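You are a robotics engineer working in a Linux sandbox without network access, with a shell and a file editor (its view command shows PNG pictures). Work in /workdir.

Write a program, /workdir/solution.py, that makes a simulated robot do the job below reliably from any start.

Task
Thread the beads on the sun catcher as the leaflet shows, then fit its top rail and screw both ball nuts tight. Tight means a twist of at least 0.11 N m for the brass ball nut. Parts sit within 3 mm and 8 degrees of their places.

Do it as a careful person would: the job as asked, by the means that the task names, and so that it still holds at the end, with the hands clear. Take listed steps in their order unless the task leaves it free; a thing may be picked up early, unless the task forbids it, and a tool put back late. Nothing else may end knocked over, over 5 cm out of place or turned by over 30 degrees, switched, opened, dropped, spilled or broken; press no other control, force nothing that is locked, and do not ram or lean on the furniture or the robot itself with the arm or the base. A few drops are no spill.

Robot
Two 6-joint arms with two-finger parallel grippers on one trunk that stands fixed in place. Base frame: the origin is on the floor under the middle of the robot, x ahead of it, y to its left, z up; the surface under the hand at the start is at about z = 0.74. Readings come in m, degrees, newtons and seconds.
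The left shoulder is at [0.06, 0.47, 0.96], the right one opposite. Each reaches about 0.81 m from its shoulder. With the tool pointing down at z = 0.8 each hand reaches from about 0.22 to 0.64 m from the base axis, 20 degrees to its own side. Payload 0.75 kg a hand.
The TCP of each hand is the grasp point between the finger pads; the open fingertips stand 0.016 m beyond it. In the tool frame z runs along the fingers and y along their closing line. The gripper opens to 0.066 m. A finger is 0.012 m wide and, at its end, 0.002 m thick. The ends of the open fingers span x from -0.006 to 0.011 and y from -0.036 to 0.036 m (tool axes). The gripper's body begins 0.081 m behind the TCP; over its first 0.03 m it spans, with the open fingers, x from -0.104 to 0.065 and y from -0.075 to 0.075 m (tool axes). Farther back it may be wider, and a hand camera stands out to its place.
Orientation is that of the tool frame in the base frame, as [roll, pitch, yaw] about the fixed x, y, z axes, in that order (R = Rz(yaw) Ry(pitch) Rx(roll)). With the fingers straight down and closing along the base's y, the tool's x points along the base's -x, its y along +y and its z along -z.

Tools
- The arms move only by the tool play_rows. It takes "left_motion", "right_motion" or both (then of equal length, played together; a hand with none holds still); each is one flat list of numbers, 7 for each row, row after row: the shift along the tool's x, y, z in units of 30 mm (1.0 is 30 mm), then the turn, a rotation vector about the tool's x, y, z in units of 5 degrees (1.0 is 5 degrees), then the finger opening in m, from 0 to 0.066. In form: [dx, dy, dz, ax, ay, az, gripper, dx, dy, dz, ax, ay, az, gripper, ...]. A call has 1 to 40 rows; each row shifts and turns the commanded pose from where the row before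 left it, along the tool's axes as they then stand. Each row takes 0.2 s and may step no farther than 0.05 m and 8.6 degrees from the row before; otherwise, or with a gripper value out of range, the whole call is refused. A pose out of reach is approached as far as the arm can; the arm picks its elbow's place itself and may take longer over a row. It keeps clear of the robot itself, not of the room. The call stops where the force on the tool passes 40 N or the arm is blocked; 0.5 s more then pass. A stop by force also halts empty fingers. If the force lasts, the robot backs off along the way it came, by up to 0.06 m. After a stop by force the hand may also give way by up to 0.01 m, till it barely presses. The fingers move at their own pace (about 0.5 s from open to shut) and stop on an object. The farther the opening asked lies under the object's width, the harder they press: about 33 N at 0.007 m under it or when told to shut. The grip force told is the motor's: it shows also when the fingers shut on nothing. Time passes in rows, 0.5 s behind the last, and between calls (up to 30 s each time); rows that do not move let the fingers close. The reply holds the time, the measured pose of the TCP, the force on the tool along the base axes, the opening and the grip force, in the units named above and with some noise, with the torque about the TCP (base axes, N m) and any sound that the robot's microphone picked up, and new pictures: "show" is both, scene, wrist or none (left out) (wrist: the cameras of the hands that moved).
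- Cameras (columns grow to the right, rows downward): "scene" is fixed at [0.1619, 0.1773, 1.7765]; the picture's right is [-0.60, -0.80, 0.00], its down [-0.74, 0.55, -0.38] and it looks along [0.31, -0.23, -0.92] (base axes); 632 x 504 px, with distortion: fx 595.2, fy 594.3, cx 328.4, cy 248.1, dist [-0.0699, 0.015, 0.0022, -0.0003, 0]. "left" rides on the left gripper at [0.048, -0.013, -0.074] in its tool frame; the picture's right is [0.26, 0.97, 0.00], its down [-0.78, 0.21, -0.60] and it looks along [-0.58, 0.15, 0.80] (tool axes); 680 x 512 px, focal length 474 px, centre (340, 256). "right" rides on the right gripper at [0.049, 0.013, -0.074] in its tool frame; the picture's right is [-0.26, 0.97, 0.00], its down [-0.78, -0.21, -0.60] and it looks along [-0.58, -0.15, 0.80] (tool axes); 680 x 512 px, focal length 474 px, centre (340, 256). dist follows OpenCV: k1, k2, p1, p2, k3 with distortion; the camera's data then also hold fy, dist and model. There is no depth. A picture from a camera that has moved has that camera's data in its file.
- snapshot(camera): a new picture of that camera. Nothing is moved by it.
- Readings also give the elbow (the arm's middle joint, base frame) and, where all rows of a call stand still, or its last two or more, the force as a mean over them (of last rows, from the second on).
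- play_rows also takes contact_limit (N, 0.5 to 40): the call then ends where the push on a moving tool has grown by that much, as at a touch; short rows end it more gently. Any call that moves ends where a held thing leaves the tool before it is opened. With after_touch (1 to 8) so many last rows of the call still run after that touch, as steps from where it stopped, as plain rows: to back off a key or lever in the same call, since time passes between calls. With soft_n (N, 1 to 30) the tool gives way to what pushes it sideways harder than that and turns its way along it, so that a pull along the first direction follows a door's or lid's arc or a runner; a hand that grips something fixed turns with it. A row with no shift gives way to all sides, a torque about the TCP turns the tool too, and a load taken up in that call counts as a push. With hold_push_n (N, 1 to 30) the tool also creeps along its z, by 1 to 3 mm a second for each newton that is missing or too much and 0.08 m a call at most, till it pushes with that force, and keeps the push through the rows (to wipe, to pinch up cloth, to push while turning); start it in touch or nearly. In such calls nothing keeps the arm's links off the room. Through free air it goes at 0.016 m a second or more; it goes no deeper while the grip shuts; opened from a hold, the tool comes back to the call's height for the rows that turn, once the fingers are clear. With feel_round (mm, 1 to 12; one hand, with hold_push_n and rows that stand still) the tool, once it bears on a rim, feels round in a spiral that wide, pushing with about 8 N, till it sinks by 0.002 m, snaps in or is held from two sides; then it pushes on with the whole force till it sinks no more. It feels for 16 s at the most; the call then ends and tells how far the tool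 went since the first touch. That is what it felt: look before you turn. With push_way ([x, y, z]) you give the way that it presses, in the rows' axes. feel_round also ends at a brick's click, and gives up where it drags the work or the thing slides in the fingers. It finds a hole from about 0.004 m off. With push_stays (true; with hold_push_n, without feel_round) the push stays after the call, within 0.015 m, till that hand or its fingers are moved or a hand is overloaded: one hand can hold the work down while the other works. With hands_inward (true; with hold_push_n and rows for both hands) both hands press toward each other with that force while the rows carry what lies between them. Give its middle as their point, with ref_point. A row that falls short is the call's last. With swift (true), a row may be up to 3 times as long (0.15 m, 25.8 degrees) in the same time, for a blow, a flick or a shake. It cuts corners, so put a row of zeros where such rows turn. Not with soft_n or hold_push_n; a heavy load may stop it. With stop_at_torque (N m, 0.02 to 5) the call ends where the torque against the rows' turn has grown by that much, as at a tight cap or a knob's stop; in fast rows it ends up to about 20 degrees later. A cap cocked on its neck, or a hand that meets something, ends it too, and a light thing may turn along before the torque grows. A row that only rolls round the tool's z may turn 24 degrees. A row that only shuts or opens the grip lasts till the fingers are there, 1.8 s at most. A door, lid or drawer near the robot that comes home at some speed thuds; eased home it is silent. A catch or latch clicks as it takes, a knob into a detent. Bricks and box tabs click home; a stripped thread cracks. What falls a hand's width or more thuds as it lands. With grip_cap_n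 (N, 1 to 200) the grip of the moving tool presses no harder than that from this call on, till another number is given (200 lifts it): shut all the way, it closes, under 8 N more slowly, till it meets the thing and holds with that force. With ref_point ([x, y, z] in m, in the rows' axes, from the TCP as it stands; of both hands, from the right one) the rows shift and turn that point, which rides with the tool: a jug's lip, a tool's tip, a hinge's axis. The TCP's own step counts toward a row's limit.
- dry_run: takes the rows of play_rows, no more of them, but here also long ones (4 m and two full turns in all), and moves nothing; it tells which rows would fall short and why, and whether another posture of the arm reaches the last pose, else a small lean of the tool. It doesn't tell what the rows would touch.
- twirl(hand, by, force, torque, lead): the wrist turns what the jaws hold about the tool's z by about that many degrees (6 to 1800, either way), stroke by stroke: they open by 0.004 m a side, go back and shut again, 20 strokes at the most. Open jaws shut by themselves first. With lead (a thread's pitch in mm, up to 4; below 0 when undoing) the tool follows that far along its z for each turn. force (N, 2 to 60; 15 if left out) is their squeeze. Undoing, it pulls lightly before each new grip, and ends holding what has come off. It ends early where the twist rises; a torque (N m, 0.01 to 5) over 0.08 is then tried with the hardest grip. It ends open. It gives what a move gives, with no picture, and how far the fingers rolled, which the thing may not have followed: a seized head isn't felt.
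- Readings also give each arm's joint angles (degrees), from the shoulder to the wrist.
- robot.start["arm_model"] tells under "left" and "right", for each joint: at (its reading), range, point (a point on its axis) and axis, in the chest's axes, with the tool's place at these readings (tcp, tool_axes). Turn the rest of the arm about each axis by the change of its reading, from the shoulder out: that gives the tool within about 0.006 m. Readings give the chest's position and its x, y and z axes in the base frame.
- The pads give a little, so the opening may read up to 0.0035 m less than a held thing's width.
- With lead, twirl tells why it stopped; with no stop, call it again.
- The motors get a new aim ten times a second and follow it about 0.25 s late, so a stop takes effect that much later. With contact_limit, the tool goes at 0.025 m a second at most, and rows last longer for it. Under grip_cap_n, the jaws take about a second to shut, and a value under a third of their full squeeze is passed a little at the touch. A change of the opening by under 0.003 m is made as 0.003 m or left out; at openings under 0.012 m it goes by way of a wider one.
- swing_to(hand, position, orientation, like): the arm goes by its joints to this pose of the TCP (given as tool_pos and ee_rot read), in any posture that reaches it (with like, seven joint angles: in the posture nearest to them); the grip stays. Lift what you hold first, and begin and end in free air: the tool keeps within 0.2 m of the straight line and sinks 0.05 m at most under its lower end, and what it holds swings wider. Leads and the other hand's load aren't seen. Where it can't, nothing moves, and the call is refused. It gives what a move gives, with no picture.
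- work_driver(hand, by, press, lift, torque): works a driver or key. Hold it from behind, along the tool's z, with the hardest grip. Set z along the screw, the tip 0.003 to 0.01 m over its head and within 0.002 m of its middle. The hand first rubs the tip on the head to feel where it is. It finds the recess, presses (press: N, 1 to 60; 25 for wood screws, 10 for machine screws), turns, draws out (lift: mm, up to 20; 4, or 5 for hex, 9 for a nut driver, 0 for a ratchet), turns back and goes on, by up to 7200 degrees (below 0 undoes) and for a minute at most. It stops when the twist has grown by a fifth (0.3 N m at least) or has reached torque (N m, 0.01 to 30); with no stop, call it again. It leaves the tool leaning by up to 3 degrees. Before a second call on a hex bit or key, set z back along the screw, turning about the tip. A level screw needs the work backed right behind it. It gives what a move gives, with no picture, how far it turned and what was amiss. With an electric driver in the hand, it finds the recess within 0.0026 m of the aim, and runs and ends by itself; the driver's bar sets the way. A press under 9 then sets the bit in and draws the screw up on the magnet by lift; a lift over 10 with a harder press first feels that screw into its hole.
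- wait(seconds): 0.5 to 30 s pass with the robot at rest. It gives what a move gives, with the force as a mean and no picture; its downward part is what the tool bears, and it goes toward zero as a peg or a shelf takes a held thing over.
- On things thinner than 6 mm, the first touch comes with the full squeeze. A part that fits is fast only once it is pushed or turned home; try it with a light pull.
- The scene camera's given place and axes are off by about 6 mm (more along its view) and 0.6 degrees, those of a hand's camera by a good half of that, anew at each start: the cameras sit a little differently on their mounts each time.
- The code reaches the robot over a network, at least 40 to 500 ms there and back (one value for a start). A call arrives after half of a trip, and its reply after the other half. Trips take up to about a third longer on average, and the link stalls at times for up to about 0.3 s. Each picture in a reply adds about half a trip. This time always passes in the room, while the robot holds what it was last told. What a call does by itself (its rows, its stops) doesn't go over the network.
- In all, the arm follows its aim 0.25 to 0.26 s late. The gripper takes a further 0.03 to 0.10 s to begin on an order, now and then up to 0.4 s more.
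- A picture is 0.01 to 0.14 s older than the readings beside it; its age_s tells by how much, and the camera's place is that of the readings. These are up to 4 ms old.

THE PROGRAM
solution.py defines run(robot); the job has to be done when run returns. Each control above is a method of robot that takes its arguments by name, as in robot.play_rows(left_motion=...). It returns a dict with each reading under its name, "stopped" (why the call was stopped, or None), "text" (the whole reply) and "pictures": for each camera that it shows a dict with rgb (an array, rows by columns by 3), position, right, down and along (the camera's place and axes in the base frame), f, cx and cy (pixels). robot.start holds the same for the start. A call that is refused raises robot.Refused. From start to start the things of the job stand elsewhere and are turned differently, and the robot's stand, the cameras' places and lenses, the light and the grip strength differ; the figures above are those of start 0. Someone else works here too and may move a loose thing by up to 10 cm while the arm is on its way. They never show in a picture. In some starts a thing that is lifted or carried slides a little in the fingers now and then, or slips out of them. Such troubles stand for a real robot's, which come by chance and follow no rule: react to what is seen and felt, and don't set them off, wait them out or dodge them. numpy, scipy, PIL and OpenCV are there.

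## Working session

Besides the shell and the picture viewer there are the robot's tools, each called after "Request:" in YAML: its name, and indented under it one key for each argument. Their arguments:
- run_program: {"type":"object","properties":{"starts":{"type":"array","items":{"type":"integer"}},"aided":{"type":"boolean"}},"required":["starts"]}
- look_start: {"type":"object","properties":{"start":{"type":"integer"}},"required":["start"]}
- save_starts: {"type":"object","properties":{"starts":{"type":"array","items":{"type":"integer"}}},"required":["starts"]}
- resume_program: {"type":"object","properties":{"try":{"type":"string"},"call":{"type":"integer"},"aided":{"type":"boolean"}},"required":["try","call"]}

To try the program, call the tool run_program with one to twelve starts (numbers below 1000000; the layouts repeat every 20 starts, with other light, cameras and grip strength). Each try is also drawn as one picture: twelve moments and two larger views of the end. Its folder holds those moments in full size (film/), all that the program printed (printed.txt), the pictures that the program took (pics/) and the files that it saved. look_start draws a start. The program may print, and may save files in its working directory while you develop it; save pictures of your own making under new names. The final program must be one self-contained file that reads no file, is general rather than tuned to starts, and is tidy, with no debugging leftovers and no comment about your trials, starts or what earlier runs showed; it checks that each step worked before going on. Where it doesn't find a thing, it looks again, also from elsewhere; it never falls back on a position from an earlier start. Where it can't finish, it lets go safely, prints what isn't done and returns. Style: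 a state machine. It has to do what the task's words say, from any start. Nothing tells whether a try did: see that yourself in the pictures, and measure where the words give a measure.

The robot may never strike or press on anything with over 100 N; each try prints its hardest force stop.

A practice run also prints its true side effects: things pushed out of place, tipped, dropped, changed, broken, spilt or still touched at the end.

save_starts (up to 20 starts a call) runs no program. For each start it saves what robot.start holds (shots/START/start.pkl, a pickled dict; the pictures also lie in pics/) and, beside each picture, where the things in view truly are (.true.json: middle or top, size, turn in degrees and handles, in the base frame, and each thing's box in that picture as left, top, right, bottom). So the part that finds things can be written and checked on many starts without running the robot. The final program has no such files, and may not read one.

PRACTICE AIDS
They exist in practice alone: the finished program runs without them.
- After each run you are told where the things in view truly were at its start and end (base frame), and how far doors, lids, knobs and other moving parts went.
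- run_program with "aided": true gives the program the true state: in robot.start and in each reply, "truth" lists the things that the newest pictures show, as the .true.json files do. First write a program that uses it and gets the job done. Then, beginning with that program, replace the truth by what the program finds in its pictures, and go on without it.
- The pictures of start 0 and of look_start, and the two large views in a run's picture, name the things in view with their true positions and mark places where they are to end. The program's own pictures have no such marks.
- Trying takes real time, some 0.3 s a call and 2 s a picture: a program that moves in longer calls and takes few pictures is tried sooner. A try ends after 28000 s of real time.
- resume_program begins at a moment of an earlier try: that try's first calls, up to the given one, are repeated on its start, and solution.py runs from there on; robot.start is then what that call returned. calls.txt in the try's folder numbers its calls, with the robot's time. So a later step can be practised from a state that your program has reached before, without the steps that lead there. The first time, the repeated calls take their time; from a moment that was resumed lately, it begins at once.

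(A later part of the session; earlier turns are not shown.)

```bash
cd /workdir && cat src/h_worker.py src/e_parts.py
```

```text
# ------------------------------------------------------------------ skills

# Where each camera is aimed to see its side of the table: x, y and the tool's tilt.
SURVEY = {"left": ((0.28, 0.32, -20), (0.42, 0.32, -10), (0.56, 0.28, -5), (0.55, 0.1, -5), (0.4, 0.1, -10),
                   (0.27, 0.04, -15)),
          "right": ((0.28, -0.46, -20), (0.42, -0.46, -10), (0.56, -0.44, -5), (0.55, -0.25, -5), (0.4, -0.25, -10),
                    (0.27, -0.2, -15))}
DRIFT = 0.4 * MM  # Going down, the tool drifts away from its shoulder by about this much.


class Worker:
    """Looking, taking and putting down. The pose of the held part is told in its tool's axes."""

    def __init__(self, robot):
        self.link = Link(robot)
        self.left, self.right = self.arms = [Arm(self.link, side) for side in ("left", "right")]
        self.calibration = Calibration(self.arms)
        self.room = Room(self.calibration)
        self.planner = Planner(self.room, self.arms)
        self.arm, self.held, self.origin = self.left, None, None

    def use(self, arm):
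        """Makes an arm the working one, after parking the other."""
        if arm is not self.arm:
            self.park()
        self.arm = arm
        return arm

    def travel(self, *poses, **options):
        """Goes over the frame's top to the first pose, then on through the others."""
        detour = [self.arm.above(pose) for pose in (self.arm.tool, poses[0]) if pose.p[2] < SAFE - 5 * MM]
        self.arm.go(*detour, *poses, **options)

    def park(self):
        if length(self.arm.tool.p - self.arm.home.p) > 0.03:
            self.travel(self.arm.home, rest=0)

    def look_at(self, point, twist=0, tilt=0, distance=0.3):
        """A picture of a point, from the nearest pose to the wished one that the arm can take."""
        arm = self.arm
        wishes = [(abs(dt) / 10 + abs(dd) / 0.04 + abs(twist) * (1 - share) / 15, twist * share, tilt + dt, distance + dd)
                  for share in (1, 0.6, 0.3, 0) for dt in range(-30, 41, 5) for dd in np.arange(0, 0.25, 0.02)]
        for _, turned, tilted, away in sorted(wishes):
            pose = arm.aimed_at(point, arm.bearing(point) + turned, tilted, away)
            if pose.p[2] > SAFE - 5 * MM and tilted < 40 and arm.ease(pose) > 3:
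                self.travel(pose, rest=2, show="wrist", grip=None if self.held else arm.WIDE)
                return arm.look()
        raise Trouble(f"the {arm.side} camera can't be aimed at {point.round(2)}")

    def search_fingers(self):
        """Two pictures in which the fingertips were found, each at another opening."""
        arm, views = self.arm, []
        for opening, twist in ((0.05, 0), (0.025, 0), (0.04, 35), (0.03, -35), (0.045, -70)):
            arm.swing_to(Pose(arm.home.p, turn_z(twist) @ arm.home.R))
            arm.set_grip(opening, show="wrist")
            view = arm.look()
            views += [view] * self.calibration.see_fingers(view)
            if len(views) == 2:
                return views
        raise Trouble(f"the {arm.side} camera doesn't show the fingers")

    def search_frame(self, moved):
        for aside, twist in (((0, 0), 0), ((-0.06, 0), 25), ((0.06, 0), -25), ((0, 0.1), 0), ((0, -0.1), 0)):
            view = self.look_at(self.room.frame.p + [*aside, 0.04], twist, 5, 0.38)
            if self.calibration.find_frame(view, moved):
                return view
        raise Trouble("the frame isn't to be seen")

    def circle_frame(self, stations):
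        """Looks at the frame from some (twist, tilt, distance); returns the pictures that showed it."""
        views = (self.look_at(self.room.frame.p + UP * 0.07, *station) for station in stations)
        return [view for view in views if self.calibration.see_frame(view, (16, 10, 6, 4, 2.5, 2.5))]

    def carry_frame(self, goal, grip, lift):
        """Carries the frame by its middle rod to a new place."""
        arm, sighting = self.arm, Sighting(self.room)
        self.travel(arm.behind(grip.at(sighting.point(0, ROD_HOLD))), grip=grip.opening, rest=2, show="wrist")
        if not sighting.update(arm.look()):
            raise Trouble("the frame isn't where it was")
        arm.go(grip.at(sighting.point(0, ROD_HOLD + 40)), rest=0)
        for _ in range(3):
            arm.hover(grip.at(sighting.point(0, ROD_HOLD + 20)).p, 1.0 * MM)
            if not sighting.update(arm.look()):
                raise Trouble("the frame isn't where it was")
            if length((arm.tool.out(grip.hold) - sighting.point(0, ROD_HOLD))[:2]) < 1.5 * MM:
                break
        arm.sink(grip.at(sighting.point(0, ROD_HOLD)).p[2])
        start, taken = sighting.pose, arm.tool
        note("rod at", taken.into(sighting.point(0, ROD_HOLD)) / MM)  # DEV
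        arm.set_grip(0.0, rest=5)
        arm.strain_to(taken.p[2] + lift)
        note("lifted", (arm.tool.p - taken.p) / MM, arm.opening)  # DEV
        for pose in frame_path(start, goal):
            aim = (pose @ start.inverse() @ taken).shifted(UP * lift)
            if arm.opening < 1.5 * MM or arm.move(aim.shifted(arm.aim.p - arm.tool.p), step=0.008, rest=0):
                break
            note("carried", (arm.tool.p - aim.p) / MM, arm.opening / MM)  # DEV
        if arm.opening > 1.5 * MM:
            arm.strain_to(taken.p[2] + MM)
            arm.shift(-UP * 6 * MM, step=0.003)
        note("set down", (arm.tool.p - aim.p + UP * lift) / MM, (arm.aim.p - arm.tool.p) / MM, arm.opening / MM)  # DEV
        self.calibration.put_frame(arm.tool @ taken.inverse() @ start, 5, 6)
        self.let_go(27 * MM)
        arm.shift(UP * 0.03, step=0.012)

    @contextmanager
    def trying(self, pose):
        """Marks a tool pose as one to avoid if the work at it fails."""
        try:
            yield
        except Trouble:
            self.arm.snags.append(pose)
            raise

    def inspect(self, part, grip):
        """Finds a loose part from behind the pose that would take it."""
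        if grip:
            self.travel(self.arm.behind(grip.at(part.pose.p)), grip=max(grip.opening, 0.045), rest=2, show="wrist")
        view = self.arm.look() if grip else self.look_at(part.pose.p, distance=0.22)
        self.room.hide_frame(view)
        if not part.locate(view, self.room.floor(part.pose.p)):
            raise Trouble(f"the {part} isn't where it was")
        self.room.loose = [other for other in self.room.loose
                           if other is part or length(other.pose.p - part.pose.p) > 15 * MM]

    def faces(self, part, grip):
        """Whether the hand stands behind the pose that would take a part."""
        return self.arm.aim.is_near(self.arm.behind(grip.at(part.pose.p)), 0.02, 7)

    def reach_round(self, part, grip):
        """Brings the open fingers down around a loose part."""
        arm, floor = self.arm, self.room.floor(part.pose.p)
        if not self.faces(part, grip):
            self.inspect(part, grip)
        over = UP * (part.pose.out(part.points)[:, 2].max() - part.pose.p[2] + 10 * MM)
        arm.go(grip.at(part.pose.p + over + UP * 0.02), grip=grip.opening, rest=0)
        for _ in range(3):
            if arm.hover(grip.at(part.pose.p + over).p, 1.3 * MM):
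                raise Trouble(f"something is in the way of the {part}")
            if not part.track(arm.look(), floor):
                raise Trouble(f"the {part} isn't where it was")
            miss = (arm.tool.out(grip.hold) - part.pose.p) @ turn_z(grip.azimuth)
            if abs(miss[0]) < 2 * MM and abs(miss[1]) < 1.5 * MM:
                break
        arm.sink(grip.at(part.pose.p).p[2])
        left = arm.tool.p[2] - grip.at(part.pose.p).p[2]
        note("grasp", str(part), grip[:3], "at", arm.tool.into(part.pose.p) / MM, "left", left / MM)  # DEV
        if left > 15 * MM - grip.hold[2]:
            raise Trouble(f"the fingers don't get down around the {part}")

    def take(self, part, grip):
        """Takes a loose part, and finds how it lies in the fingers."""
        arm = self.arm
        self.reach_round(part, grip)
        in_hand = arm.tool.inverse() @ part.pose
        arm.set_grip(0.0, rest=5, grip_cap_n=200)
        self.room.loose.remove(part)
        self.origin = part.pose.p, grip.axes
        self.held, part.pose = part, Pose(in_hand.p * [1, 0, 1], in_hand.R)
        if arm.shift(UP * 0.035, step=0.012, rest=1, show="wrist"):
            raise Trouble(f"the {part} didn't come up")
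        self.check_grip()
        self.see_held(arm.look(), 2.0)

    def check_grip(self):
        if self.arm.opening < self.held.width - 7 * MM:
            raise Trouble(f"the {self.held} isn't in the fingers")

    def see_held(self, view, play=1.0):
        """Finds the held part's pose in the fingers; returns whether it showed.

        It counts as having slid only if that fits clearly better.
        """
        part, before = self.held, view.tool @ self.held.pose
        turns = np.array([0.4, 1.0, 0.4] if part.kind == "rail" else [1.5, 2.0, 1.5]) * play
        fit, merit = part.fit(view, before, spread(turns, np.array([0.3, 0.15, 0.4]) * play, view.tool.R), (6, 4, 2.5, 2.5))
        guesses = [np.zeros(6)]
        if min(support(fit) + 0.1, support(fit, part.holes, 1) if fit.expected[part.holes].sum() > 8 else 1) < 0.75:
            guesses += [np.r_[roll, pitch, 0, 0, 0, 0] for roll in (0, -8, 8) for pitch in (0, -8, 8, -18, 18)][1:]
            guesses += [np.r_[0, pitch, 0, x, 0, z] for pitch in (0, -12, 12) for x in (-3, 0, 3) for z in (-3, 0, 3) if x or z]
        slid, more = part.best_fit(view, [view.tool @ part.pose.nudged(guess) for guess in guesses],
                                   spread(2.5 * turns, (1.5, 0.25, 1.5), view.tool.R))
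        note("held", str(part), round(view.opening / MM, 1), part.pose.step_to(view.tool.inverse() @ fit.pose), view.tool.into(fit.pose.p) / MM, fit.found, fit.expected, len(guesses), round(more - merit), *(["SLID", part.pose.step_to(view.tool.inverse() @ slid.pose), slid.found] if more > merit + 0.3 * fit.expected.sum() else []), pose=fit.pose, slid=slid.pose, kind=part.kind)  # DEV
        if more > merit + 0.3 * fit.expected.sum():
            ray = unit(before.p - view.camera.p)
            farther = (slid.pose.p - before.p) @ ray
            fit = slid._replace(pose=slid.pose.shifted(-ray * farther * (part.kind != "rail" and farther < 2.5 * MM)))
        if support(fit, least=40) < 0.3:
            return False
        part.pose = view.tool.inverse() @ fit.pose
        view.block(fit.pose.out(part.points), 3)
        return True

    def watch_held(self, play=1.0):
        """A picture in which the held part has been found."""
        view = self.arm.look()
        self.check_grip()
        if not self.see_held(view, play):
            raise Trouble(f"the {self.held} isn't to be seen in the fingers")
        return view

    def sight(self, sighting, loose=0.0):
        """Finds both the held part and the frame in one picture; returns whether the frame was found."""
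        return sighting.update(self.watch_held(1 + loose), loose)

    def put_down(self, spot, axes):
        """Sets the held part down at a spot with the tool at these axes."""
        arm, part, floor = self.arm, self.held, self.room.floor(spot)

        def tool_pose():
            return Pose(part.resting(spot, axes @ part.pose.R, floor).p - axes @ part.pose.p, axes)

        self.travel(tool_pose().shifted(UP * 0.04), tool_pose().shifted(UP * 0.015), rest=1, show="wrist")
        self.check_grip()
        self.see_held(arm.look())
        arm.sink(tool_pose().p[2] - 1.5 * MM, 5 * MM, 2.5)
        note("put", str(part), "left", (arm.tool.p - tool_pose().p)[2] / MM, "lean", angle_between(arm.tool.R @ part.pose.axis, UP))  # DEV
        part.pose = arm.tool @ part.pose
        self.let_go(13 * MM)
        self.room.loose.append(part)
        arm.shift(UP * 0.02 - arm.tool.axis * 0.01, -arm.tool.axis * 0.03, rest=1)

    def let_go(self, spare):
        self.arm.set_grip(min(self.arm.opening + spare, Arm.WIDE), rest=4)
        self.held = None


class Sighting:
    """The frame's pose as one arm sees it from close by, which is truer for that arm than the calibration's."""

    def __init__(self, room):
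        self.room, self.pose = room, room.frame
        self.covariance = spread((0.25, 0.25, 0.8), (2.0, 2.0, 0.7))

    def update(self, view, loose=0.0):
        """Fits what a picture shows of the frame; returns whether it is there. loose (mm) allows for a push."""
        def fit_from(play, reaches, along=0.0):
            covariance = self.covariance + spread((0.08 + 0.2 * loose, 0.08 + 0.2 * loose, 0.08 + 0.4 * play),
                                                  (0.25 + play, 0.25 + play, 0.25 + 0.3 * loose))
            start = self.pose.shifted(self.pose.R[:, 0] * along * MM)
            return fit_shape(view, self.room.calibration.shape, self.pose, covariance, reaches, start, 3.0), covariance

        brass = slice(1, None)
        fit, covariance = fit_from(loose, (14, 8, 5, 3, 2.5))
        if fit.expected.sum() < 15:
            return True
        if support(fit) < 0.5 or (fit.expected[brass].sum() > 15 and support(fit, brass) < 0.45):
            others = [fit_from(loose + 4, (30, 20, 14, 8, 5, 3, 2.5))]
            others += [fit_from(loose + 4, (10, 6, 4, 2.5), along) for along in (3, -3, 6, -6, 10, -10)]
            other = max(others, key=lambda pair: support(pair[0]) + support(pair[0], brass))
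            note("frame doubt", fit.found[:8], other[0].found[:8], other[0].expected[:8], self.pose.step_to(other[0].pose))  # DEV
            if support(other[0]) > 0.5 and (support(fit) < 0.5 or support(other[0], brass) > support(fit, brass) + 0.25):
                fit, covariance = other
        note("frame", self.room.frame.step_to(fit.pose), fit.found[:8], fit.expected[:8], pose=fit.pose, shape=[tuple(s) for s in self.room.calibration.shape])  # DEV
        if support(fit) < 0.5:
            return False
        self.pose, self.covariance = fit.pose, np.linalg.inv(np.linalg.inv(covariance) + fit.info)
        return True

    def point(self, x, z):
        return self.pose.out([x * MM, 0, z * MM])


class Insertion:
    """Brings the hole of the held bead or nut onto the rod or stud at x. Places on the frame are in mm."""

    def __init__(self, worker, x, axes):
        self.worker, self.arm, self.part, self.x, self.axes = worker, worker.arm, worker.held, x, axes
        self.top, self.height = (STUD_TOP, NUT) if self.part.kind == "nut" else (ROD_TOP, BEAD)
        self.sighting = Sighting(worker.room)

    @property
    def mouth(self):
        """The lower end of the hole, in the tool's axes."""
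        return self.part.pose.out([0, 0, -self.height / 2 * MM])

    @property
    def lean(self):
        return angle_between(self.arm.tool.R @ self.part.pose.axis, UP)

    def miss(self):
        """Where the mouth is, from the tip, in mm."""
        return (self.arm.tool.out(self.mouth) - self.sighting.point(self.x, self.top)) / MM

    def tool_over(self, gap, aside=0.0):
        """The tool pose that holds the part upright with its mouth a gap above the tip."""
        axes = swing(self.axes @ self.part.pose.axis, UP) @ self.axes
        if angle_between(axes[:, 2], self.axes[:, 2]) > (4 if self.part.kind == "nut" else 16):
            raise Trouble(f"the {self.part} has turned in the fingers")
        return Pose(self.sighting.point(self.x + aside, self.top + gap) - axes @ self.mouth, axes)

    def look_beside(self, side, go, loose=0.0):
        """Looks at the tip where the picture isn't hidden by the part or the fingers."""
        pose = self.tool_over(32)
        camera = pose @ self.arm.mount()
        ray, tip = camera.R @ [0.17 * side, -0.36, 1], self.sighting.point(self.x, self.top) - camera.p
        go(self.arm.reachable(pose.shifted(tip - ray * tip[2] / ray[2])), rest=3, show="wrist")
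        if not self.worker.sight(self.sighting, loose):
            raise Trouble("the frame isn't where it was")

    def take_up(self, gap):
        """Lowers the part's known place along the camera's line of sight, where a touch showed a gap (mm) too much."""
        ray = unit(self.part.pose.p - self.arm.mount().p)
        self.part.pose = self.part.pose.shifted(ray * gap * MM / -(self.arm.tool.R @ ray)[2])

    def feel_rail(self):
        """Sets the nut on the rail for a moment, which tells how far it stands out of the fingers."""
        arm, aside = self.arm, -22 * np.sign(self.x)
        arm.go(self.tool_over(22, aside), rest=0)
        arm.hover(self.tool_over(RAIL_TOP - self.top + 4, aside).p, 2 * MM)
        arm.sink(arm.tool.p[2] - (self.miss()[2] + self.top - RAIL_TOP + 4) * MM, 3 * MM)
        note("felt", self.miss()[2] + self.top - RAIL_TOP, arm.read("contact_force"))  # DEV
        self.take_up(np.clip(self.miss()[2] + self.top - RAIL_TOP, -3, 3))
        arm.shift(UP * 0.03, step=0.012)

    def slip_on(self, depth):
        """Lowers the part by depth (mm) over the tip, trying again where it lands on its rim."""
        arm = self.arm
        self.look_beside(-1, self.worker.travel)
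        self.look_beside(1, arm.go)
        if self.part.kind == "nut":
            self.feel_rail()
        arm.go(self.tool_over(22), rest=0)
        for attempt in range(12):
            drift = turn_z(arm.bearing(arm.tool.p))[:, 0] * DRIFT
            if arm.hover(self.sighting.point(self.x, self.top + 5) - arm.tool.R @ self.mouth - drift, 0.65 * MM):
                self.take_up(np.clip(self.miss()[2] - 0.3, 0, 3))
            elif self.worker.sight(self.sighting):
                note("over", self.miss() @ turn_z(arm.bearing(arm.tool.p)), "lean", self.lean)  # DEV
                if self.lean > 3:
                    arm.shift(UP * 0.02)
                    arm.go(self.tool_over(22), rest=0)
                    continue
                if length((self.miss() + drift / MM)[:2]) > 0.9:
                    continue
                if self.lower(depth):
                    return
            arm.shift(UP * 0.03, step=0.012)
            self.look_beside((-1) ** attempt, arm.go, 1.5)
            arm.go(self.tool_over(22), rest=0)
        raise Trouble(f"the {self.part} doesn't go on")

    def lower(self, depth):
        """Goes down onto the tip; returns whether the tip has entered the hole."""
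        arm = self.arm
        touched = arm.sink(arm.tool.p[2] - (self.miss()[2] + depth) * MM, 4 * MM)
        gap = self.miss()[2]
        note("touch", touched, self.miss() @ turn_z(arm.bearing(arm.tool.p)), arm.read("contact_force"))  # DEV
        self.worker.sight(self.sighting, 0.7)
        note("in", self.miss() @ turn_z(arm.bearing(arm.tool.p)), self.lean, arm.read("contact_force"))  # DEV
        if length(self.miss()[:2]) < 3 and self.miss()[2] < (-1.3 if self.part.kind == "nut" else -5.5):
            return True
        if touched:
            self.take_up(np.clip(gap - 0.3, 0, 2))
        return False


# ------------------------------------------------------------------- parts

def balls_along(a, b, radius):
    """Balls (x, y, z, radius) that cover a stick from a to b."""
    count = int(length(np.subtract(b, a)) / max(radius, 3 * MM)) + 2
    return np.c_[np.linspace(a, b, count), np.full(count, radius)]


def placed(balls, pose):
    return np.c_[pose.out(balls[:, :3]), balls[:, 3]]


def frame_balls(rods=RODS):
    sticks = ([((-99, y, 11), (99, y, 11), 13) for y in (-24, 0, 24)]
              + [((x, 0, 22), (x, 0, ROD_TOP - 2), 2) for x in rods]
              + [((x, 0, 22), (x, 0, STUD_TOP - 4), 5) for x in POSTS])
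    return np.vstack([balls_along(np.array(a) * MM, np.array(b) * MM, r * MM) for a, b, r in sticks])


def best_of(fits):
    """The best of some (fit, merit) pairs."""
    return max(fits, key=lambda pair: pair[1])


class Part:
    """A bead, a nut or the rail."""

    def __init__(self, kind, pose):
        self.kind, self.pose, self.shape = kind, pose, SHAPES[kind]
        self.points = np.vstack([solid.points for solid in self.shape if not solid.mark])
        self.holes = np.array([solid.mark for solid in self.shape])
        self.width = 2 * self.points[:, 1].max()

    def __str__(self):
        return self.kind if self.kind in ("nut", "rail") else f"{self.kind} bead"

    def width_across(self, azimuth):
        """Its width for fingers that close at right angles to an azimuth."""
        return np.ptp(self.points @ self.pose.R.T @ turn_z(azimuth)[:, 1])

    @property
    def balls(self):
        if self.kind == "rail":
            return np.vstack([balls_along([-0.097, y, 0], [0.097, y, 0], 5.5 * MM) for y in (-6 * MM, 6 * MM)])
        if self.kind == "nut":
            return np.array([[0, 0, 3.5, 9.1], [0, 0, -6, 9.1]]) * MM
        return np.array([[0, 0, 0, self.width / 2]])

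    @property
    def cover(self):
        """The part where it is, as a coarse solid that only hides other outlines."""
        points = self.points if self.kind == "rail" else self.points[::5]
        return Solid(self.pose.out(points * 1.04), (0, 0, 0), trust=np.inf)

    @property
    def stands(self):
        return angle_between(self.pose.axis, UP) < 20

    def resting(self, point, axes, floor):
        """Its pose over a point when it rests on a floor with these axes."""
        return Pose(np.r_[point[:2], floor - np.min(self.points @ axes[2])], axes)

    def righted(self, pose):
        """The same pose, told with z upward where the part is alike both ways round."""
        flip = pose.axis[2] < 0 and self.kind != "nut"
        return Pose(pose.p, pose.R * [1, -1, -1]) if flip else pose

    def fit(self, view, prior, covariance, reaches=(12, 7, 4, 2.5, 2.5)):
        """A fit of the part and its merit; a hole counts more, as it tells most about the axis.

        A small part that looks a little larger than expected is not taken to be nearer.
        """
        doubt = np.r_[0, 0, 0, prior.p - view.camera.p] / MM * (0.003 if self.kind == "rail" else 0.025)
        wider = covariance + np.outer(doubt, doubt)
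        fit = fit_shape(view, self.shape, prior, wider, reaches, gap=3.0)
        pose = prior.nudged(covariance @ np.linalg.solve(wider, prior.step_to(fit.pose)))
        return fit._replace(pose=pose), (1.5 * fit.found - 0.5 * fit.expected) @ (1 + self.holes)

    def best_fit(self, view, guesses, covariance):
        return best_of(self.fit(view, guess, covariance) for guess in guesses)

    def centre_on_paint(self, view, floor):
        """The middle of the nearest patch of its colour, or its last place where glare leaves none."""
        x, y = self.pose.p[:2]
        plan = Plan([view], floor + 11 * MM, MM, (x - 0.035, x + 0.035), (y - 0.035, y + 0.035))
        density = plan.density("gold" if self.kind in ("nut", "yellow") else self.kind)
        nearness = np.exp(-0.5 * (length(plan.grid - self.pose.p) / 0.02) ** 2)
        best = np.unravel_index(np.argmax(density * nearness), density.shape)
        return plan.grid[best] if density[best] > 0.2 else self.pose.p

    def locate(self, view, floor):
        """Finds the part near its last place, however it lies on the floor; returns whether it is there."""
        if self.kind == "rail":
            axes = turn_z(heading(self.pose.R[:, 0]))
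            guesses = [self.resting(self.pose.p + axes @ [x * MM, y * MM, 0], axes, floor)
                       for x in (-5, 0, 5) for y in (-4, 0, 4)]
            self.pose = self.best_fit(view, guesses, spread((1, 1, 3), (4, 4, 1)))[0].pose
            return self.track(view, floor)
        middle = self.centre_on_paint(view, floor)
        leans, yaws = ((93, 166), range(0, 360, 20)) if self.kind == "nut" else ((56, 90, 124), range(0, 180, 30))
        lies = [np.eye(3), turn_y(180), self.pose.R] + [turn_z(yaw) @ turn_y(lean) for lean in leans for yaw in yaws]
        guesses = [self.resting(middle, axes, floor) for axes in lies]
        ring = [turn_z(yaw) @ [MM, 0, 0] for yaw in range(0, 360, 60)]
        likely = [self.resting(self.pose.p, self.pose.R, floor)] + [guesses[0].shifted(3 * way) for way in ring]
        fits = [self.fit(view, guess, spread(10, (4, 4, 1))) for guess in guesses + likely]
        if support(best_of(fits)[0]) < 0.6:
            fits += [self.fit(view, guess.shifted(6 * way), spread(10, (4, 4, 1))) for guess in guesses for way in ring]
        least = best_of(fits)[1] - 20
        self.pose = best_of(self.settle(view, fit.pose, floor) for fit, merit in fits if merit > least)[0].pose
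        return self.track(view, floor)

    def settle(self, view, pose, floor):
        """A fit and its merit from the nearest pose in which the part can rest on the floor."""
        axes, turns = pose.R, 6
        if angle_between(self.righted(pose).axis, UP) < 14:
            axes, turns = turn_z(heading(axes[:, 0])), (0.3, 0.3, 2)
        return self.fit(view, self.resting(pose.p, axes, floor), spread(turns, (2, 2, 0.7)), (8, 5, 3, 2.5))

    def track(self, view, floor):
        """Refines the pose of a part on the floor; returns whether it is still there."""
        fit, _ = self.settle(view, self.pose, floor)
        self.pose = self.righted(fit.pose)
        note("track", str(self), self.pose.p / MM, round(angle_between(self.pose.axis, UP)), fit.found, fit.expected, pose=self.pose, kind=self.kind)  # DEV
        return support(fit, least=60) > 0.35
```

```bash
cd /workdir && cat src/a_geometry.py src/b_shapes.py src/c_vision.py
```

```text
"""Assembles the bead sun catcher: beads, top rail and both ball nuts.

Both arms first calibrate themselves on the sun catcher's frame. From then on
every part is located by fitting its outline to the hand cameras' pictures, on
the table and again in the fingers. A state machine (class Job) does the steps
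of the leaflet in order and checks each one before it goes on.

Lengths are in metres unless marked MM, angles in degrees.
"""
from collections import namedtuple
from contextlib import contextmanager
from functools import lru_cache

import cv2
import numpy as np
from scipy.spatial import ConvexHull
from scipy.spatial.distance import cdist
from scipy.spatial.transform import Rotation

MM = 1e-3
UP = np.array([0.0, 0.0, 1.0])
TABLE = 0.74
FELT = TABLE + 5 * MM
SAFE = 0.945  # A tool at this height clears the frame, also with a part in its fingers.

# The leaflet's layers from the bottom up, as colours on the three rods.
PATTERN = (("blue", "green", "blue"),
           ("green", "yellow", "green"),
           ("yellow", "orange", "yellow"),
           ("red", "blue", "red"),
           ("purple", "red", "purple"))


class Trouble(Exception):
    """A step did not work as expected."""


# ---------------------------------------------------------------- geometry

def turn_y(angle):
    c, s = np.cos(np.radians(angle)), np.sin(np.radians(angle))
    return np.array([[c, 0, s], [0, 1, 0], [-s, 0, c]])


def turn_z(angle):
    c, s = np.cos(np.radians(angle)), np.sin(np.radians(angle))
    return np.array([[c, -s, 0], [s, c, 0], [0, 0, 1]])


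def turn(vector):
    return cv2.Rodrigues(np.radians(np.asarray(vector, float)))[0]


def turn_of(matrix):
    return Rotation.from_matrix(matrix).as_rotvec(degrees=True)


def unit(vector):
    return vector / max(np.linalg.norm(vector), 1e-12)


def length(vector):
    return np.linalg.norm(vector, axis=-1)


def angle_between(a, b):
    return np.degrees(np.arccos(np.clip(unit(a) @ unit(b), -1, 1)))


def heading(vector):
    return np.degrees(np.arctan2(vector[1], vector[0]))


def wrap(angle, period=360):
    return (angle + period / 2) % period - period / 2


def swing(a, b):
    """The least turn that takes direction a to direction b."""
    axis = np.cross(a, b)
    if length(axis) < 1e-9:
        axis = np.cross(a, [0.6, 0.8, 0.0])
    return turn(unit(axis) * angle_between(a, b))


def pointing(azimuth, tilt=0.0):
    """Tool axes with the fingers down, then raised by tilt toward azimuth."""
    return turn_z(azimuth) @ turn_y(-tilt) @ np.diag([-1.0, 1.0, -1.0])


class Pose(namedtuple("Pose", "p R")):
    """A place p and axes R (as columns)."""

    def out(self, points):
        return np.asarray(points) @ self.R.T + self.p

    def into(self, points):
        return (np.asarray(points) - self.p) @ self.R

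    def __matmul__(self, other):
        return Pose(self.out(other.p), self.R @ other.R)

    def inverse(self):
        return Pose(-self.p @ self.R, self.R.T)

    def shifted(self, by):
        return Pose(self.p + by, self.R)

    def backed(self, distance):
        return self.shifted(-self.R[:, 2] * distance)

    def nudged(self, step):
        """Turned by step[:3] about its own origin and shifted by step[3:] mm."""
        return Pose(self.p + step[3:] * MM, turn(step[:3]) @ self.R)

    def step_to(self, other):
        return np.r_[turn_of(other.R @ self.R.T), (other.p - self.p) / MM]

    def is_near(self, other, distance, angle):
        step = self.step_to(other)
        return length(step[:3]) < angle and length(step[3:]) * MM < distance

    @property
    def axis(self):
        return self.R[:, 2]


def upright(point, yaw=0.0):
    return Pose(np.array(point, float), turn_z(yaw))


def spread(turns, shifts, axes=np.eye(3)):
    """Covariance of a pose step from deviations (degrees, mm) along axes."""
    basis = np.kron(np.eye(2), axes)
    return basis @ np.diag(np.r_[np.broadcast_to(turns, 3), np.broadcast_to(shifts, 3)] ** 2.0) @ basis.T


class Linkage:
    """Closed-form kinematics of one arm."""

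    UPPER = np.array([0.0595, 0.0, 0.3])
    FORE = 0.3
    HAND = 0.1998

    def __init__(self, model, chest):
        self.shoulder = np.array(model["point"][1]) + chest
        self.sense = np.sign(model["axis"][0][2])

    def forward(self, q):
        R = turn_z(self.sense * q[0]) @ turn_y(q[1])
        p = self.shoulder + R @ self.UPPER
        R = R @ turn_y(q[2])
        p = p + R[:, 2] * self.FORE
        R = R @ turn_z(self.sense * q[3]) @ turn_y(q[4]) @ turn_z(self.sense * q[5])
        return Pose(p + R[:, 2] * self.HAND, R)

    def inverse(self, pose):
        """Joint angles for a pose; beyond reach, those of the stretched arm."""
        wrist = pose.p - pose.axis * self.HAND - self.shoulder
        upper = length(self.UPPER)
        crank = np.arctan2(self.UPPER[0], self.UPPER[2])
        cosine = (wrist @ wrist - upper ** 2 - self.FORE ** 2) / (2 * upper * self.FORE)
        bend = np.arccos(np.clip(cosine, -1, 1))
        lean = (np.arctan2(np.hypot(wrist[0], wrist[1]), wrist[2]) - crank
                - np.arctan2(self.FORE * np.sin(bend), upper + self.FORE * np.cos(bend)))
        waist, lean, elbow = heading(wrist), np.degrees(lean), np.degrees(bend + crank)
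        M = (turn_z(waist) @ turn_y(lean + elbow)).T @ pose.R
        return np.array([self.sense * waist, lean, elbow, self.sense * heading(M[:, 2]),
                         angle_between(M[:, 2], UP), self.sense * heading([-M[2, 0], M[2, 1]])])


# ------------------------------------------------------------------ shapes

# A convex piece of a thing. tone: the mix of R, G, B that is higher on it than around it.
# hides: it covers other outlines. trust: its outline counts only above this z.
# sight: it shows only while the z of the direction to the eye is between these.
# mark: it lies on another piece, which doesn't hide it.
Solid = namedtuple("Solid", "points tone hides trust sight mark", defaults=(True, -1.0, (-2, 2), False))

TONES = {"brass": (0.3, 0.7, -1.25), "walnut": (0.45, -1.1, 0.0), "dark": (-0.4, -0.4, -0.2),
         "light": (0.3, 0.7, -0.2),
         "blue": (-1.0, 0.0, 1.0), "green": (-1.0, 1.2, -0.2), "purple": (0.2, -1.2, 1.0),
         "red": (1.0, -1.15, 0.0), "orange": (1.0, -0.6, -0.6), "yellow": (0.5, 0.5, -1.2)}


def lathe(profile, x=0.0, count=32):
    """Points of a body turned about z from (radius, z) pairs in mm."""
    a = np.arange(count) * 2 * np.pi / count
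    return np.vstack([np.c_[x + r * np.cos(a), r * np.sin(a), np.full(count, z)] for r, z in profile]) * MM


def slab(size, middle_z, rounding):
    """Points of a box with rounded edges, from measures in mm."""
    a, e = np.meshgrid(*[np.linspace(0, np.pi / 2, 4)] * 2)
    corner = np.c_[(np.cos(e) * np.cos(a)).ravel(), (np.cos(e) * np.sin(a)).ravel(), np.sin(e).ravel()]
    corner = corner * rounding + np.array(size) / 2 - rounding
    signs = [(x, y, z) for x in (1, -1) for y in (1, -1) for z in (1, -1)]
    return (np.vstack([corner * s for s in signs]) + [0, 0, middle_z]) * MM


# The frame, in mm from the middle of its underside; x runs along its row of rods.
BASE = (220, 70, 22)
RODS, ROD_TOP = (-40, 0, 40), 132.2
POSTS, SHOULDER, STUD_TOP = (-88, 88), 124.7, 143.3


def stud_shape(x, foot, tone):
    return Solid(lathe([(2.8, foot), (2.8, STUD_TOP - 1.45), (1.73, STUD_TOP)], x), TONES[tone])


FRAME = ([Solid(slab(BASE, 11, 3.6), TONES["walnut"], False, 8 * MM)]
         + [Solid(lathe([(1.74, 22), (1.74, ROD_TOP - 2.2), (1.06, ROD_TOP)], x, 16), TONES["brass"]) for x in RODS]
         + [Solid(lathe([(5.16, 22), (5.16, SHOULDER)], x), TONES["brass"]) for x in POSTS]
         + [stud_shape(x, SHOULDER, "brass") for x in POSTS])


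def finger_shape(opening, back=-14.0):
    """Both fingers in the tool's axes, from their tips to z = back (mm)."""
    tip = np.array([[x, y, 15.8] for x in (-1.34, 8.65) for y in (-0.06, 1.52)])
    root = np.array([[x, y, -14.0] for x in (-11.0, 14.2) for y in (2.4, 15.9)])
    root = tip + (root - tip) * (15.8 - back) / 29.8
    points = np.vstack([tip, root]) * MM + [0, opening / 2, 0]
    return [Solid(points * [1, side, 1], TONES["dark"], True, -8 * MM) for side in (1, -1)]


def hole_marks(radius, z, tone, x=0.0):
    """A hole's mouth, facing up if z is positive. It is dark, but seen straight down its wall may mirror the floor."""
    tone, dark = np.array(tone), np.array(TONES["dark"])
    looks = [(0.7 * dark - 0.5 * tone, (0.25, 0.94), radius), (-tone if tone.any() else dark, (0.94, 2), radius + 0.12)]
    return [Solid(lathe([(r, z)], x, 24), tuple(look), False, sight=sorted(np.sign(z) * np.array(sight)), mark=True)
            for look, sight, r in looks]


def bead_shape(colour, profile):
    """A bead about its middle, from the profile of its upper half. A bicone's grazed faces only mirror the floor."""
    tone, halves = TONES[colour], [lathe([(r, side * z) for r, z in profile], count=48) for side in (1, -1)]
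    body = [Solid(np.vstack(halves), tone)]
    if profile is BICONE:
        body = [Solid(points, tone, False, sight=sight)
                for points, sight in zip([body[0].points * [0.96, 0.96, 1], *halves], ((-0.5, 0.5), (0.5, 2), (-2, -0.5)))]
    return body + hole_marks(2.56, 9.1, tone) + hole_marks(2.56, -9.1, tone)


def arc(radius, height, low, high, middle=0.0):
    """A profile along an ellipse about z = middle."""
    angles = np.linspace(np.arcsin((low - middle) / height), np.arcsin((high - middle) / height), 12)
    return [(radius * np.cos(a), middle + height * np.sin(a)) for a in angles]


# The loose parts about their middles. Beads and nuts have z along their holes, the rail has x along its length.
BALL = arc(10.6, 11.3, 0, 9.9)
BICONE = [(11.38, -0.8), (11.38, 0.8), (5.1, 9.9)]
BARREL = [(9.17 - 1.83 * (z / 9.9) ** 2, z) for z in np.linspace(0, 9.9, 6)]
RAIL = (204, 22, 10)
SHAPES = {"blue": bead_shape("blue", BALL), "yellow": bead_shape("yellow", BALL),
          "orange": bead_shape("orange", arc(12.67, 11.04, 0, 9.9)), "red": bead_shape("red", BARREL),
          "green": bead_shape("green", BICONE), "purple": bead_shape("purple", BICONE),
          "nut": [Solid(lathe(arc(9.1, 9.11, -2, 12.6, 3.5), count=48), TONES["brass"]),
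                  Solid(lathe([(7.6, -12.65), (8.2, -12.05), (8.2, 0)], count=48), TONES["brass"]),
                  *hole_marks(3.14, -12.15, TONES["brass"])],
          "rail": [Solid(slab(RAIL, 0, 1.5), TONES["walnut"], True, -3 * MM)]
          + [mark for x in POSTS + RODS for mark in hole_marks(3.47 if x in POSTS else 2.76, 5, (0, 0, 0), x)]}

# The leaflet's stages. Each step puts a part's middle at x and z of the frame, in mm.
# A nut is first started on its stud; "twist" then runs it down and tightens it.
Step = namedtuple("Step", "kind x z")
BEAD, NUT = 19.8, 25.3
RAIL_TOP = SHOULDER + RAIL[2]
STAGES = ([[Step(colour, x, BASE[2] + BEAD * (layer + 0.5)) for x, colour in zip(RODS, colours)]
           for layer, colours in enumerate(PATTERN)]
          + [[Step("rail", 0, RAIL_TOP - RAIL[2] / 2)],
             [Step("nut", x, STUD_TOP - 3 + NUT / 2) for x in POSTS],
             [Step("twist", x, RAIL_TOP + NUT / 2) for x in POSTS]])


# ------------------------------------------------------------------ vision

class View:
    """One picture of a hand camera, with the camera's and the tool's pose."""

    def __init__(self, arm, picture):
        self.arm, self.joints, self.opening = arm, arm.joints, arm.opening
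        self.rgb = np.ascontiguousarray(picture["rgb"])
        self.image = self.rgb.astype(np.float32)
        self.size = np.array(self.rgb.shape[1::-1])
        self.focal = picture["f"]
        self.centre = np.array([picture["cx"], picture["cy"]]) - 0.5
        self.locate()
        self.blocked = np.zeros(self.rgb.shape[:2], np.uint8)
        for finger in finger_shape(self.opening, -52):
            self.block(self.tool.out(finger.points))
        for side in (1, -1):
            knuckle = slab((50, 50, 20), -52, 0) + [-2 * MM, side * (self.opening / 2 + 31 * MM), 0]
            self.block(self.tool.out(knuckle))

    def locate(self):
        """Takes the poses from the arm's calibration as it now stands."""
        self.tool = self.arm.tool_at(self.joints)
        self.camera = self.tool @ self.arm.mount()

    def block(self, points, margin=2):
        """Marks the picture of a convex body as hidden."""
        hull = cv2.convexHull(np.clip(self.project(points), -5000, 5000).astype(np.float32)).round().astype(np.int32)
        cv2.fillConvexPoly(self.blocked, hull, 1)
        cv2.polylines(self.blocked, [hull], True, 1, 2 * margin + 1)

    def project(self, points):
        local = self.camera.into(points)
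        return local[..., :2] / np.maximum(local[..., 2:], 2 * MM) * self.focal + self.centre

    def ray(self, pixel):
        return unit(self.camera.R @ np.r_[(np.asarray(pixel) - self.centre) / self.focal, 1.0])

    def on_level(self, pixel, z):
        ray = self.ray(pixel)
        return self.camera.p + ray * (z - self.camera.p[2]) / min(ray[2], -1e-3)

    def sample(self, layer, pixels):
        """A layer's values at an array of pixels."""
        shape = pixels.shape[:-1]
        grid = pixels.reshape(-1, shape[-1], 2).astype(np.float32)
        values = cv2.remap(layer, grid, None, cv2.INTER_LINEAR, borderMode=cv2.BORDER_REPLICATE)
        return values.reshape(shape + layer.shape[2:])

    def table_colour(self):
        """The colour that the table's wood has in this picture."""
        colours = self.image[::6, ::6][self.blocked[::6, ::6] == 0]
        r, g, b = colours.T
        wood = colours[(g > 0.78 * r) & (g < r) & (b > 0.65 * g) & (b < 0.92 * g) & (g > 100)]
        return np.median(wood, axis=0) if len(wood) > 100 else np.array([205.0, 180.0, 145.0])

    def shows(self, pixels):
        """Which pixels lie in the picture and aren't hidden."""
        inside = np.all((pixels > 2) & (pixels < self.size - 3), axis=-1)
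        at = np.clip(pixels.round(), 0, self.size - 1).astype(int)
        return inside & (self.blocked[at[..., 1], at[..., 0]] == 0)


Outline = namedtuple("Outline", "points pixels normals piece")
Fit = namedtuple("Fit", "pose info found expected")


def outline_of(view, shape, pose, gap):
    """Samples, gap pixels apart, of the edges that a shape should show in a view."""
    eye = pose.into(view.camera.p)
    parts, hulls = [], {}
    for index, solid in enumerate(shape):
        if not solid.sight[0] < unit(eye - solid.points.mean(axis=0))[2] <= solid.sight[1]:
            continue
        points = solid.points
        depth = view.camera.into(pose.out(points))[:, 2]
        if depth.max() < 20 * MM:
            continue
        if depth.min() < 10 * MM:
            near, far = depth < 10 * MM, np.argmax(depth)
            share = (10 * MM - depth[near]) / (depth[far] - depth[near])
            points = points.copy()
            points[near] += (points[far] - points[near]) * share[:, None]
            depth = np.maximum(depth, 10 * MM)
        pixels = view.project(pose.out(points))
        corners = cv2.convexHull(pixels.astype(np.float32), returnPoints=False)[:, 0]
        following = np.roll(corners, -1)
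        sides = pixels[following] - pixels[corners]
        spans = np.maximum(length(sides), 1e-9)
        normals = np.c_[sides[:, 1], -sides[:, 0]] / spans[:, None]
        if solid.hides:
            hulls[index] = normals, np.sum(pixels[corners] * normals, axis=1), depth.min()
        run = np.r_[0, np.cumsum(spans)]
        marks = np.arange(gap / 2, run[-1], gap)
        k = np.searchsorted(run, marks) - 1
        share = (marks - run[k]) / spans[k]
        a, b = corners[k], following[k]
        deep = share * depth[a] / (share * depth[a] + (1 - share) * depth[b])
        spots = points[a] + (points[b] - points[a]) * deep[:, None]
        rows = np.c_[spots, pixels[a] + sides[k] * share[:, None], normals[k], np.full(len(k), index)]
        parts.append(rows[spots[:, 2] > solid.trust])
    rows = np.vstack(parts) if parts else np.zeros((0, 8))
    rows = rows[view.shows(rows[:, 3:5])]
    flat = np.array([solid.mark for solid in shape])
    for index, (normals, offsets, nearest) in hulls.items():
        outside = np.max(rows[:, 3:5] @ normals.T - offsets, axis=1) > 2.5
        in_front = view.camera.into(pose.out(rows[:, :3]))[:, 2] < nearest
        rows = rows[outside | in_front | (rows[:, 7] == index) | flat[rows[:, 7].astype(int)]]
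    return Outline(rows[:, :3], rows[:, 3:5], rows[:, 5:7], rows[:, 7].astype(int))


def find_edges(view, shape, outline, reach):
    """The best edge within reach pixels of each sample, and its weight."""
    steps = np.arange(-reach - 3, reach + 3.01, 0.5)
    along = outline.normals[:, ::-1] * [-1, 1]
    line = outline.pixels[:, None] + outline.normals[:, None] * steps[:, None]
    colours = sum(view.sample(view.image, line + along[:, None] * side) for side in (-1.2, 0, 1.2)) / 3
    tones = np.array([solid.tone for solid in shape])[outline.piece]
    kernel = np.array([[0.35, 0.8, 1, 0.7, 0, -0.7, -1, -0.8, -0.35]]) / 2.85
    fall = cv2.filter2D(np.einsum("nsc,nc->ns", colours, tones), -1, kernel)[:, 5:-5]
    steps = steps[5:-5]
    best = np.argmax(fall[:, 1:-1] * np.exp(-0.5 * (steps[1:-1] / reach) ** 2), axis=1) + 1
    before, peak, after = (fall[np.arange(len(best)), best + k] for k in (-1, 0, 1))
    offset = steps[best] + 0.25 * np.clip((before - after) / np.minimum(before - 2 * peak + after, -1e-6), -1, 1)
    edges = outline.pixels + outline.normals * offset[:, None]
    good = (peak >= before) & (peak >= after) & (peak > 8) & view.shows(edges)
    return edges, good * np.clip(peak / 30, 0, 1)


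def fit_shape(view, shape, prior, covariance, reaches, start=None, gap=4.0):
    """Fits a shape's pose to the edges in a view, given a prior pose and its covariance.

    found and expected count, per piece, the samples that met an edge and those in view.
    A seventh unknown lets all edges lie a little outside or inside the outline.
    """
    stiffness = np.zeros((7, 7))
    stiffness[:6, :6], stiffness[6, 6] = np.linalg.inv(covariance), 1 / 0.3 ** 2
    step = np.r_[prior.step_to(start) if start else np.zeros(6), 0.0]
    for reach in reaches:
        outline = outline_of(view, shape, prior.nudged(step[:6]), gap)
        if not len(outline.piece):
            return Fit(prior, np.zeros((6, 6)), *np.zeros((2, len(shape))))
        edges, weights = find_edges(view, shape, outline, reach)
        for round_ in range(4):
            pose = prior.nudged(step[:6])
            scale = max(0.7, reach / (1.5 + 1.3 * round_))
            points = pose.out(outline.points)
            local = view.camera.into(points)
            miss = np.sum((view.project(points) - edges) * outline.normals, axis=1) + step[6]
            slope = np.c_[outline.normals, -np.sum(outline.normals * local[:, :2], axis=1) / local[:, 2]]
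            slope = slope * (view.focal / local[:, 2:]) @ view.camera.R.T
            rates = np.c_[np.radians(np.cross(points - pose.p, slope)), slope * MM, np.ones(len(miss))]
            weight = weights / (1 + (miss / scale) ** 2) ** 2 / (1.5 * scale) ** 2
            info = rates.T @ (rates * weight[:, None])
            step -= np.linalg.solve(info + stiffness, rates.T @ (weight * miss) + stiffness @ step)
    info = info[:6, :6] - np.outer(info[:6, 6], info[6, :6]) / (info[6, 6] + stiffness[6, 6])
    found = np.bincount(outline.piece, (weights > 0) & (abs(miss) < 1.3), len(shape))
    return Fit(prior.nudged(step[:6]), info, found, np.bincount(outline.piece, minlength=len(shape)))


def support(fit, pieces=slice(None), least=12):
    """The share of a fit's visible outline that lies on edges."""
    return fit.found[pieces].sum() / max(fit.expected[pieces].sum(), least)


def level_grid(x_range, y_range, z, cell):
    x, y = np.meshgrid(np.arange(*x_range, cell), np.arange(*y_range, cell), indexing="ij")
    return np.stack([x, y, np.full_like(x, z)], axis=-1)


def box_kernel(size, yaw, cell, extent):
    """A picture of a rectangle of this size, turned by yaw, with soft edges."""
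    n = int(extent / cell)
    offsets = level_grid((-n, n + 1), (-n, n + 1), 0.0, 1.0) * cell @ turn_z(yaw)
    depth = np.min(np.array(size) / 2 - abs(offsets[..., :2]), axis=-1)
    return np.clip(depth / cell + 0.5, 0, 1).astype(np.float32)


class Plan:
    """What some views show at one height, as seen from above. Colours are told in shares of the table's."""

    # Lowest and highest hue, least saturation and least brightness.
    PAINTS = {"red": (-14, 13, 0.33, 0.45), "orange": (17, 31, 0.62, 0.62), "gold": (35, 58, 0.52, 0.3),
              "green": (90, 160, 0.25, 0.15), "blue": (200, 245, 0.3, 0.15), "purple": (255, 305, 0.22, 0.15)}

    def __init__(self, views, z, cell=2 * MM, x_range=(0.14, 0.78), y_range=(-0.66, 0.52)):
        self.cell, self.grid = cell, level_grid(x_range, y_range, z, cell)
        pixels = [view.project(self.grid) for view in views]
        self.shown = np.array([view.shows(at) for view, at in zip(views, pixels)])
        self.seen = self.shown.any(axis=0)
        colours = np.float32([view.sample(cv2.GaussianBlur(view.image, (0, 0), 1.0), at) / view.table_colour()
                              for view, at in zip(views, pixels)])
        self.r, self.g, self.b = np.moveaxis(colours, -1, 0)
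        hsv = [cv2.cvtColor(layer * np.float32([0.8, 0.7, 0.55]), cv2.COLOR_RGB2HSV) for layer in colours]
        hue, self.saturation, self.value = np.moveaxis(hsv, -1, 0)
        self.hue = (hue + 30) % 360 - 30

    def share(self, masks):
        """For each cell, the share of the views that show it in which it is masked."""
        return np.float32((masks & self.shown).sum(axis=0) / np.maximum(self.shown.sum(axis=0), 1))

    @property
    def walnut(self):
        r, g, b = self.r, self.g, self.b
        return (g < 0.76) & (r > 1.07 * g) & (r < 1.7 * g) & (b > 0.7 * g) & (r > 0.2)

    def painted(self, paint):
        low, high, saturation, value = self.PAINTS[paint]
        return self.shown & (self.hue > low) & (self.hue < high) & (self.saturation > saturation) & (self.value > value)

    def density(self, paint):
        """How much of a bead-sized patch around each cell has this paint."""
        return cv2.GaussianBlur(self.share(self.painted(paint)), (0, 0), 6 * MM / self.cell)

    def boxes(self, masks, size, yaws, rim, count=1, least=0.55):
        """The likeliest poses of a rectangle that the masks fill, with none of them in a rim around it."""
        evidence = (2 * self.share(masks) - 1) * self.seen
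        extent = length(np.add(size, 2 * rim)) / 2
        scores = []
        for yaw in yaws:
            inner = box_kernel(size, yaw, self.cell, extent)
            band = box_kernel(np.add(size, 2 * rim), yaw, self.cell, extent) - inner
            scores.append(cv2.filter2D(evidence, -1, inner / inner.sum() - 0.6 * band / band.sum(),
                                       borderType=cv2.BORDER_CONSTANT))
        scores, poses = np.array(scores), []
        while len(poses) < count and scores.max() > least:
            k, i, j = np.unravel_index(np.argmax(scores), scores.shape)
            poses.append(upright(self.grid[i, j], yaws[k]))
            scores[:, length(self.grid - self.grid[i, j]) < 0.06] = 0
        return poses
```

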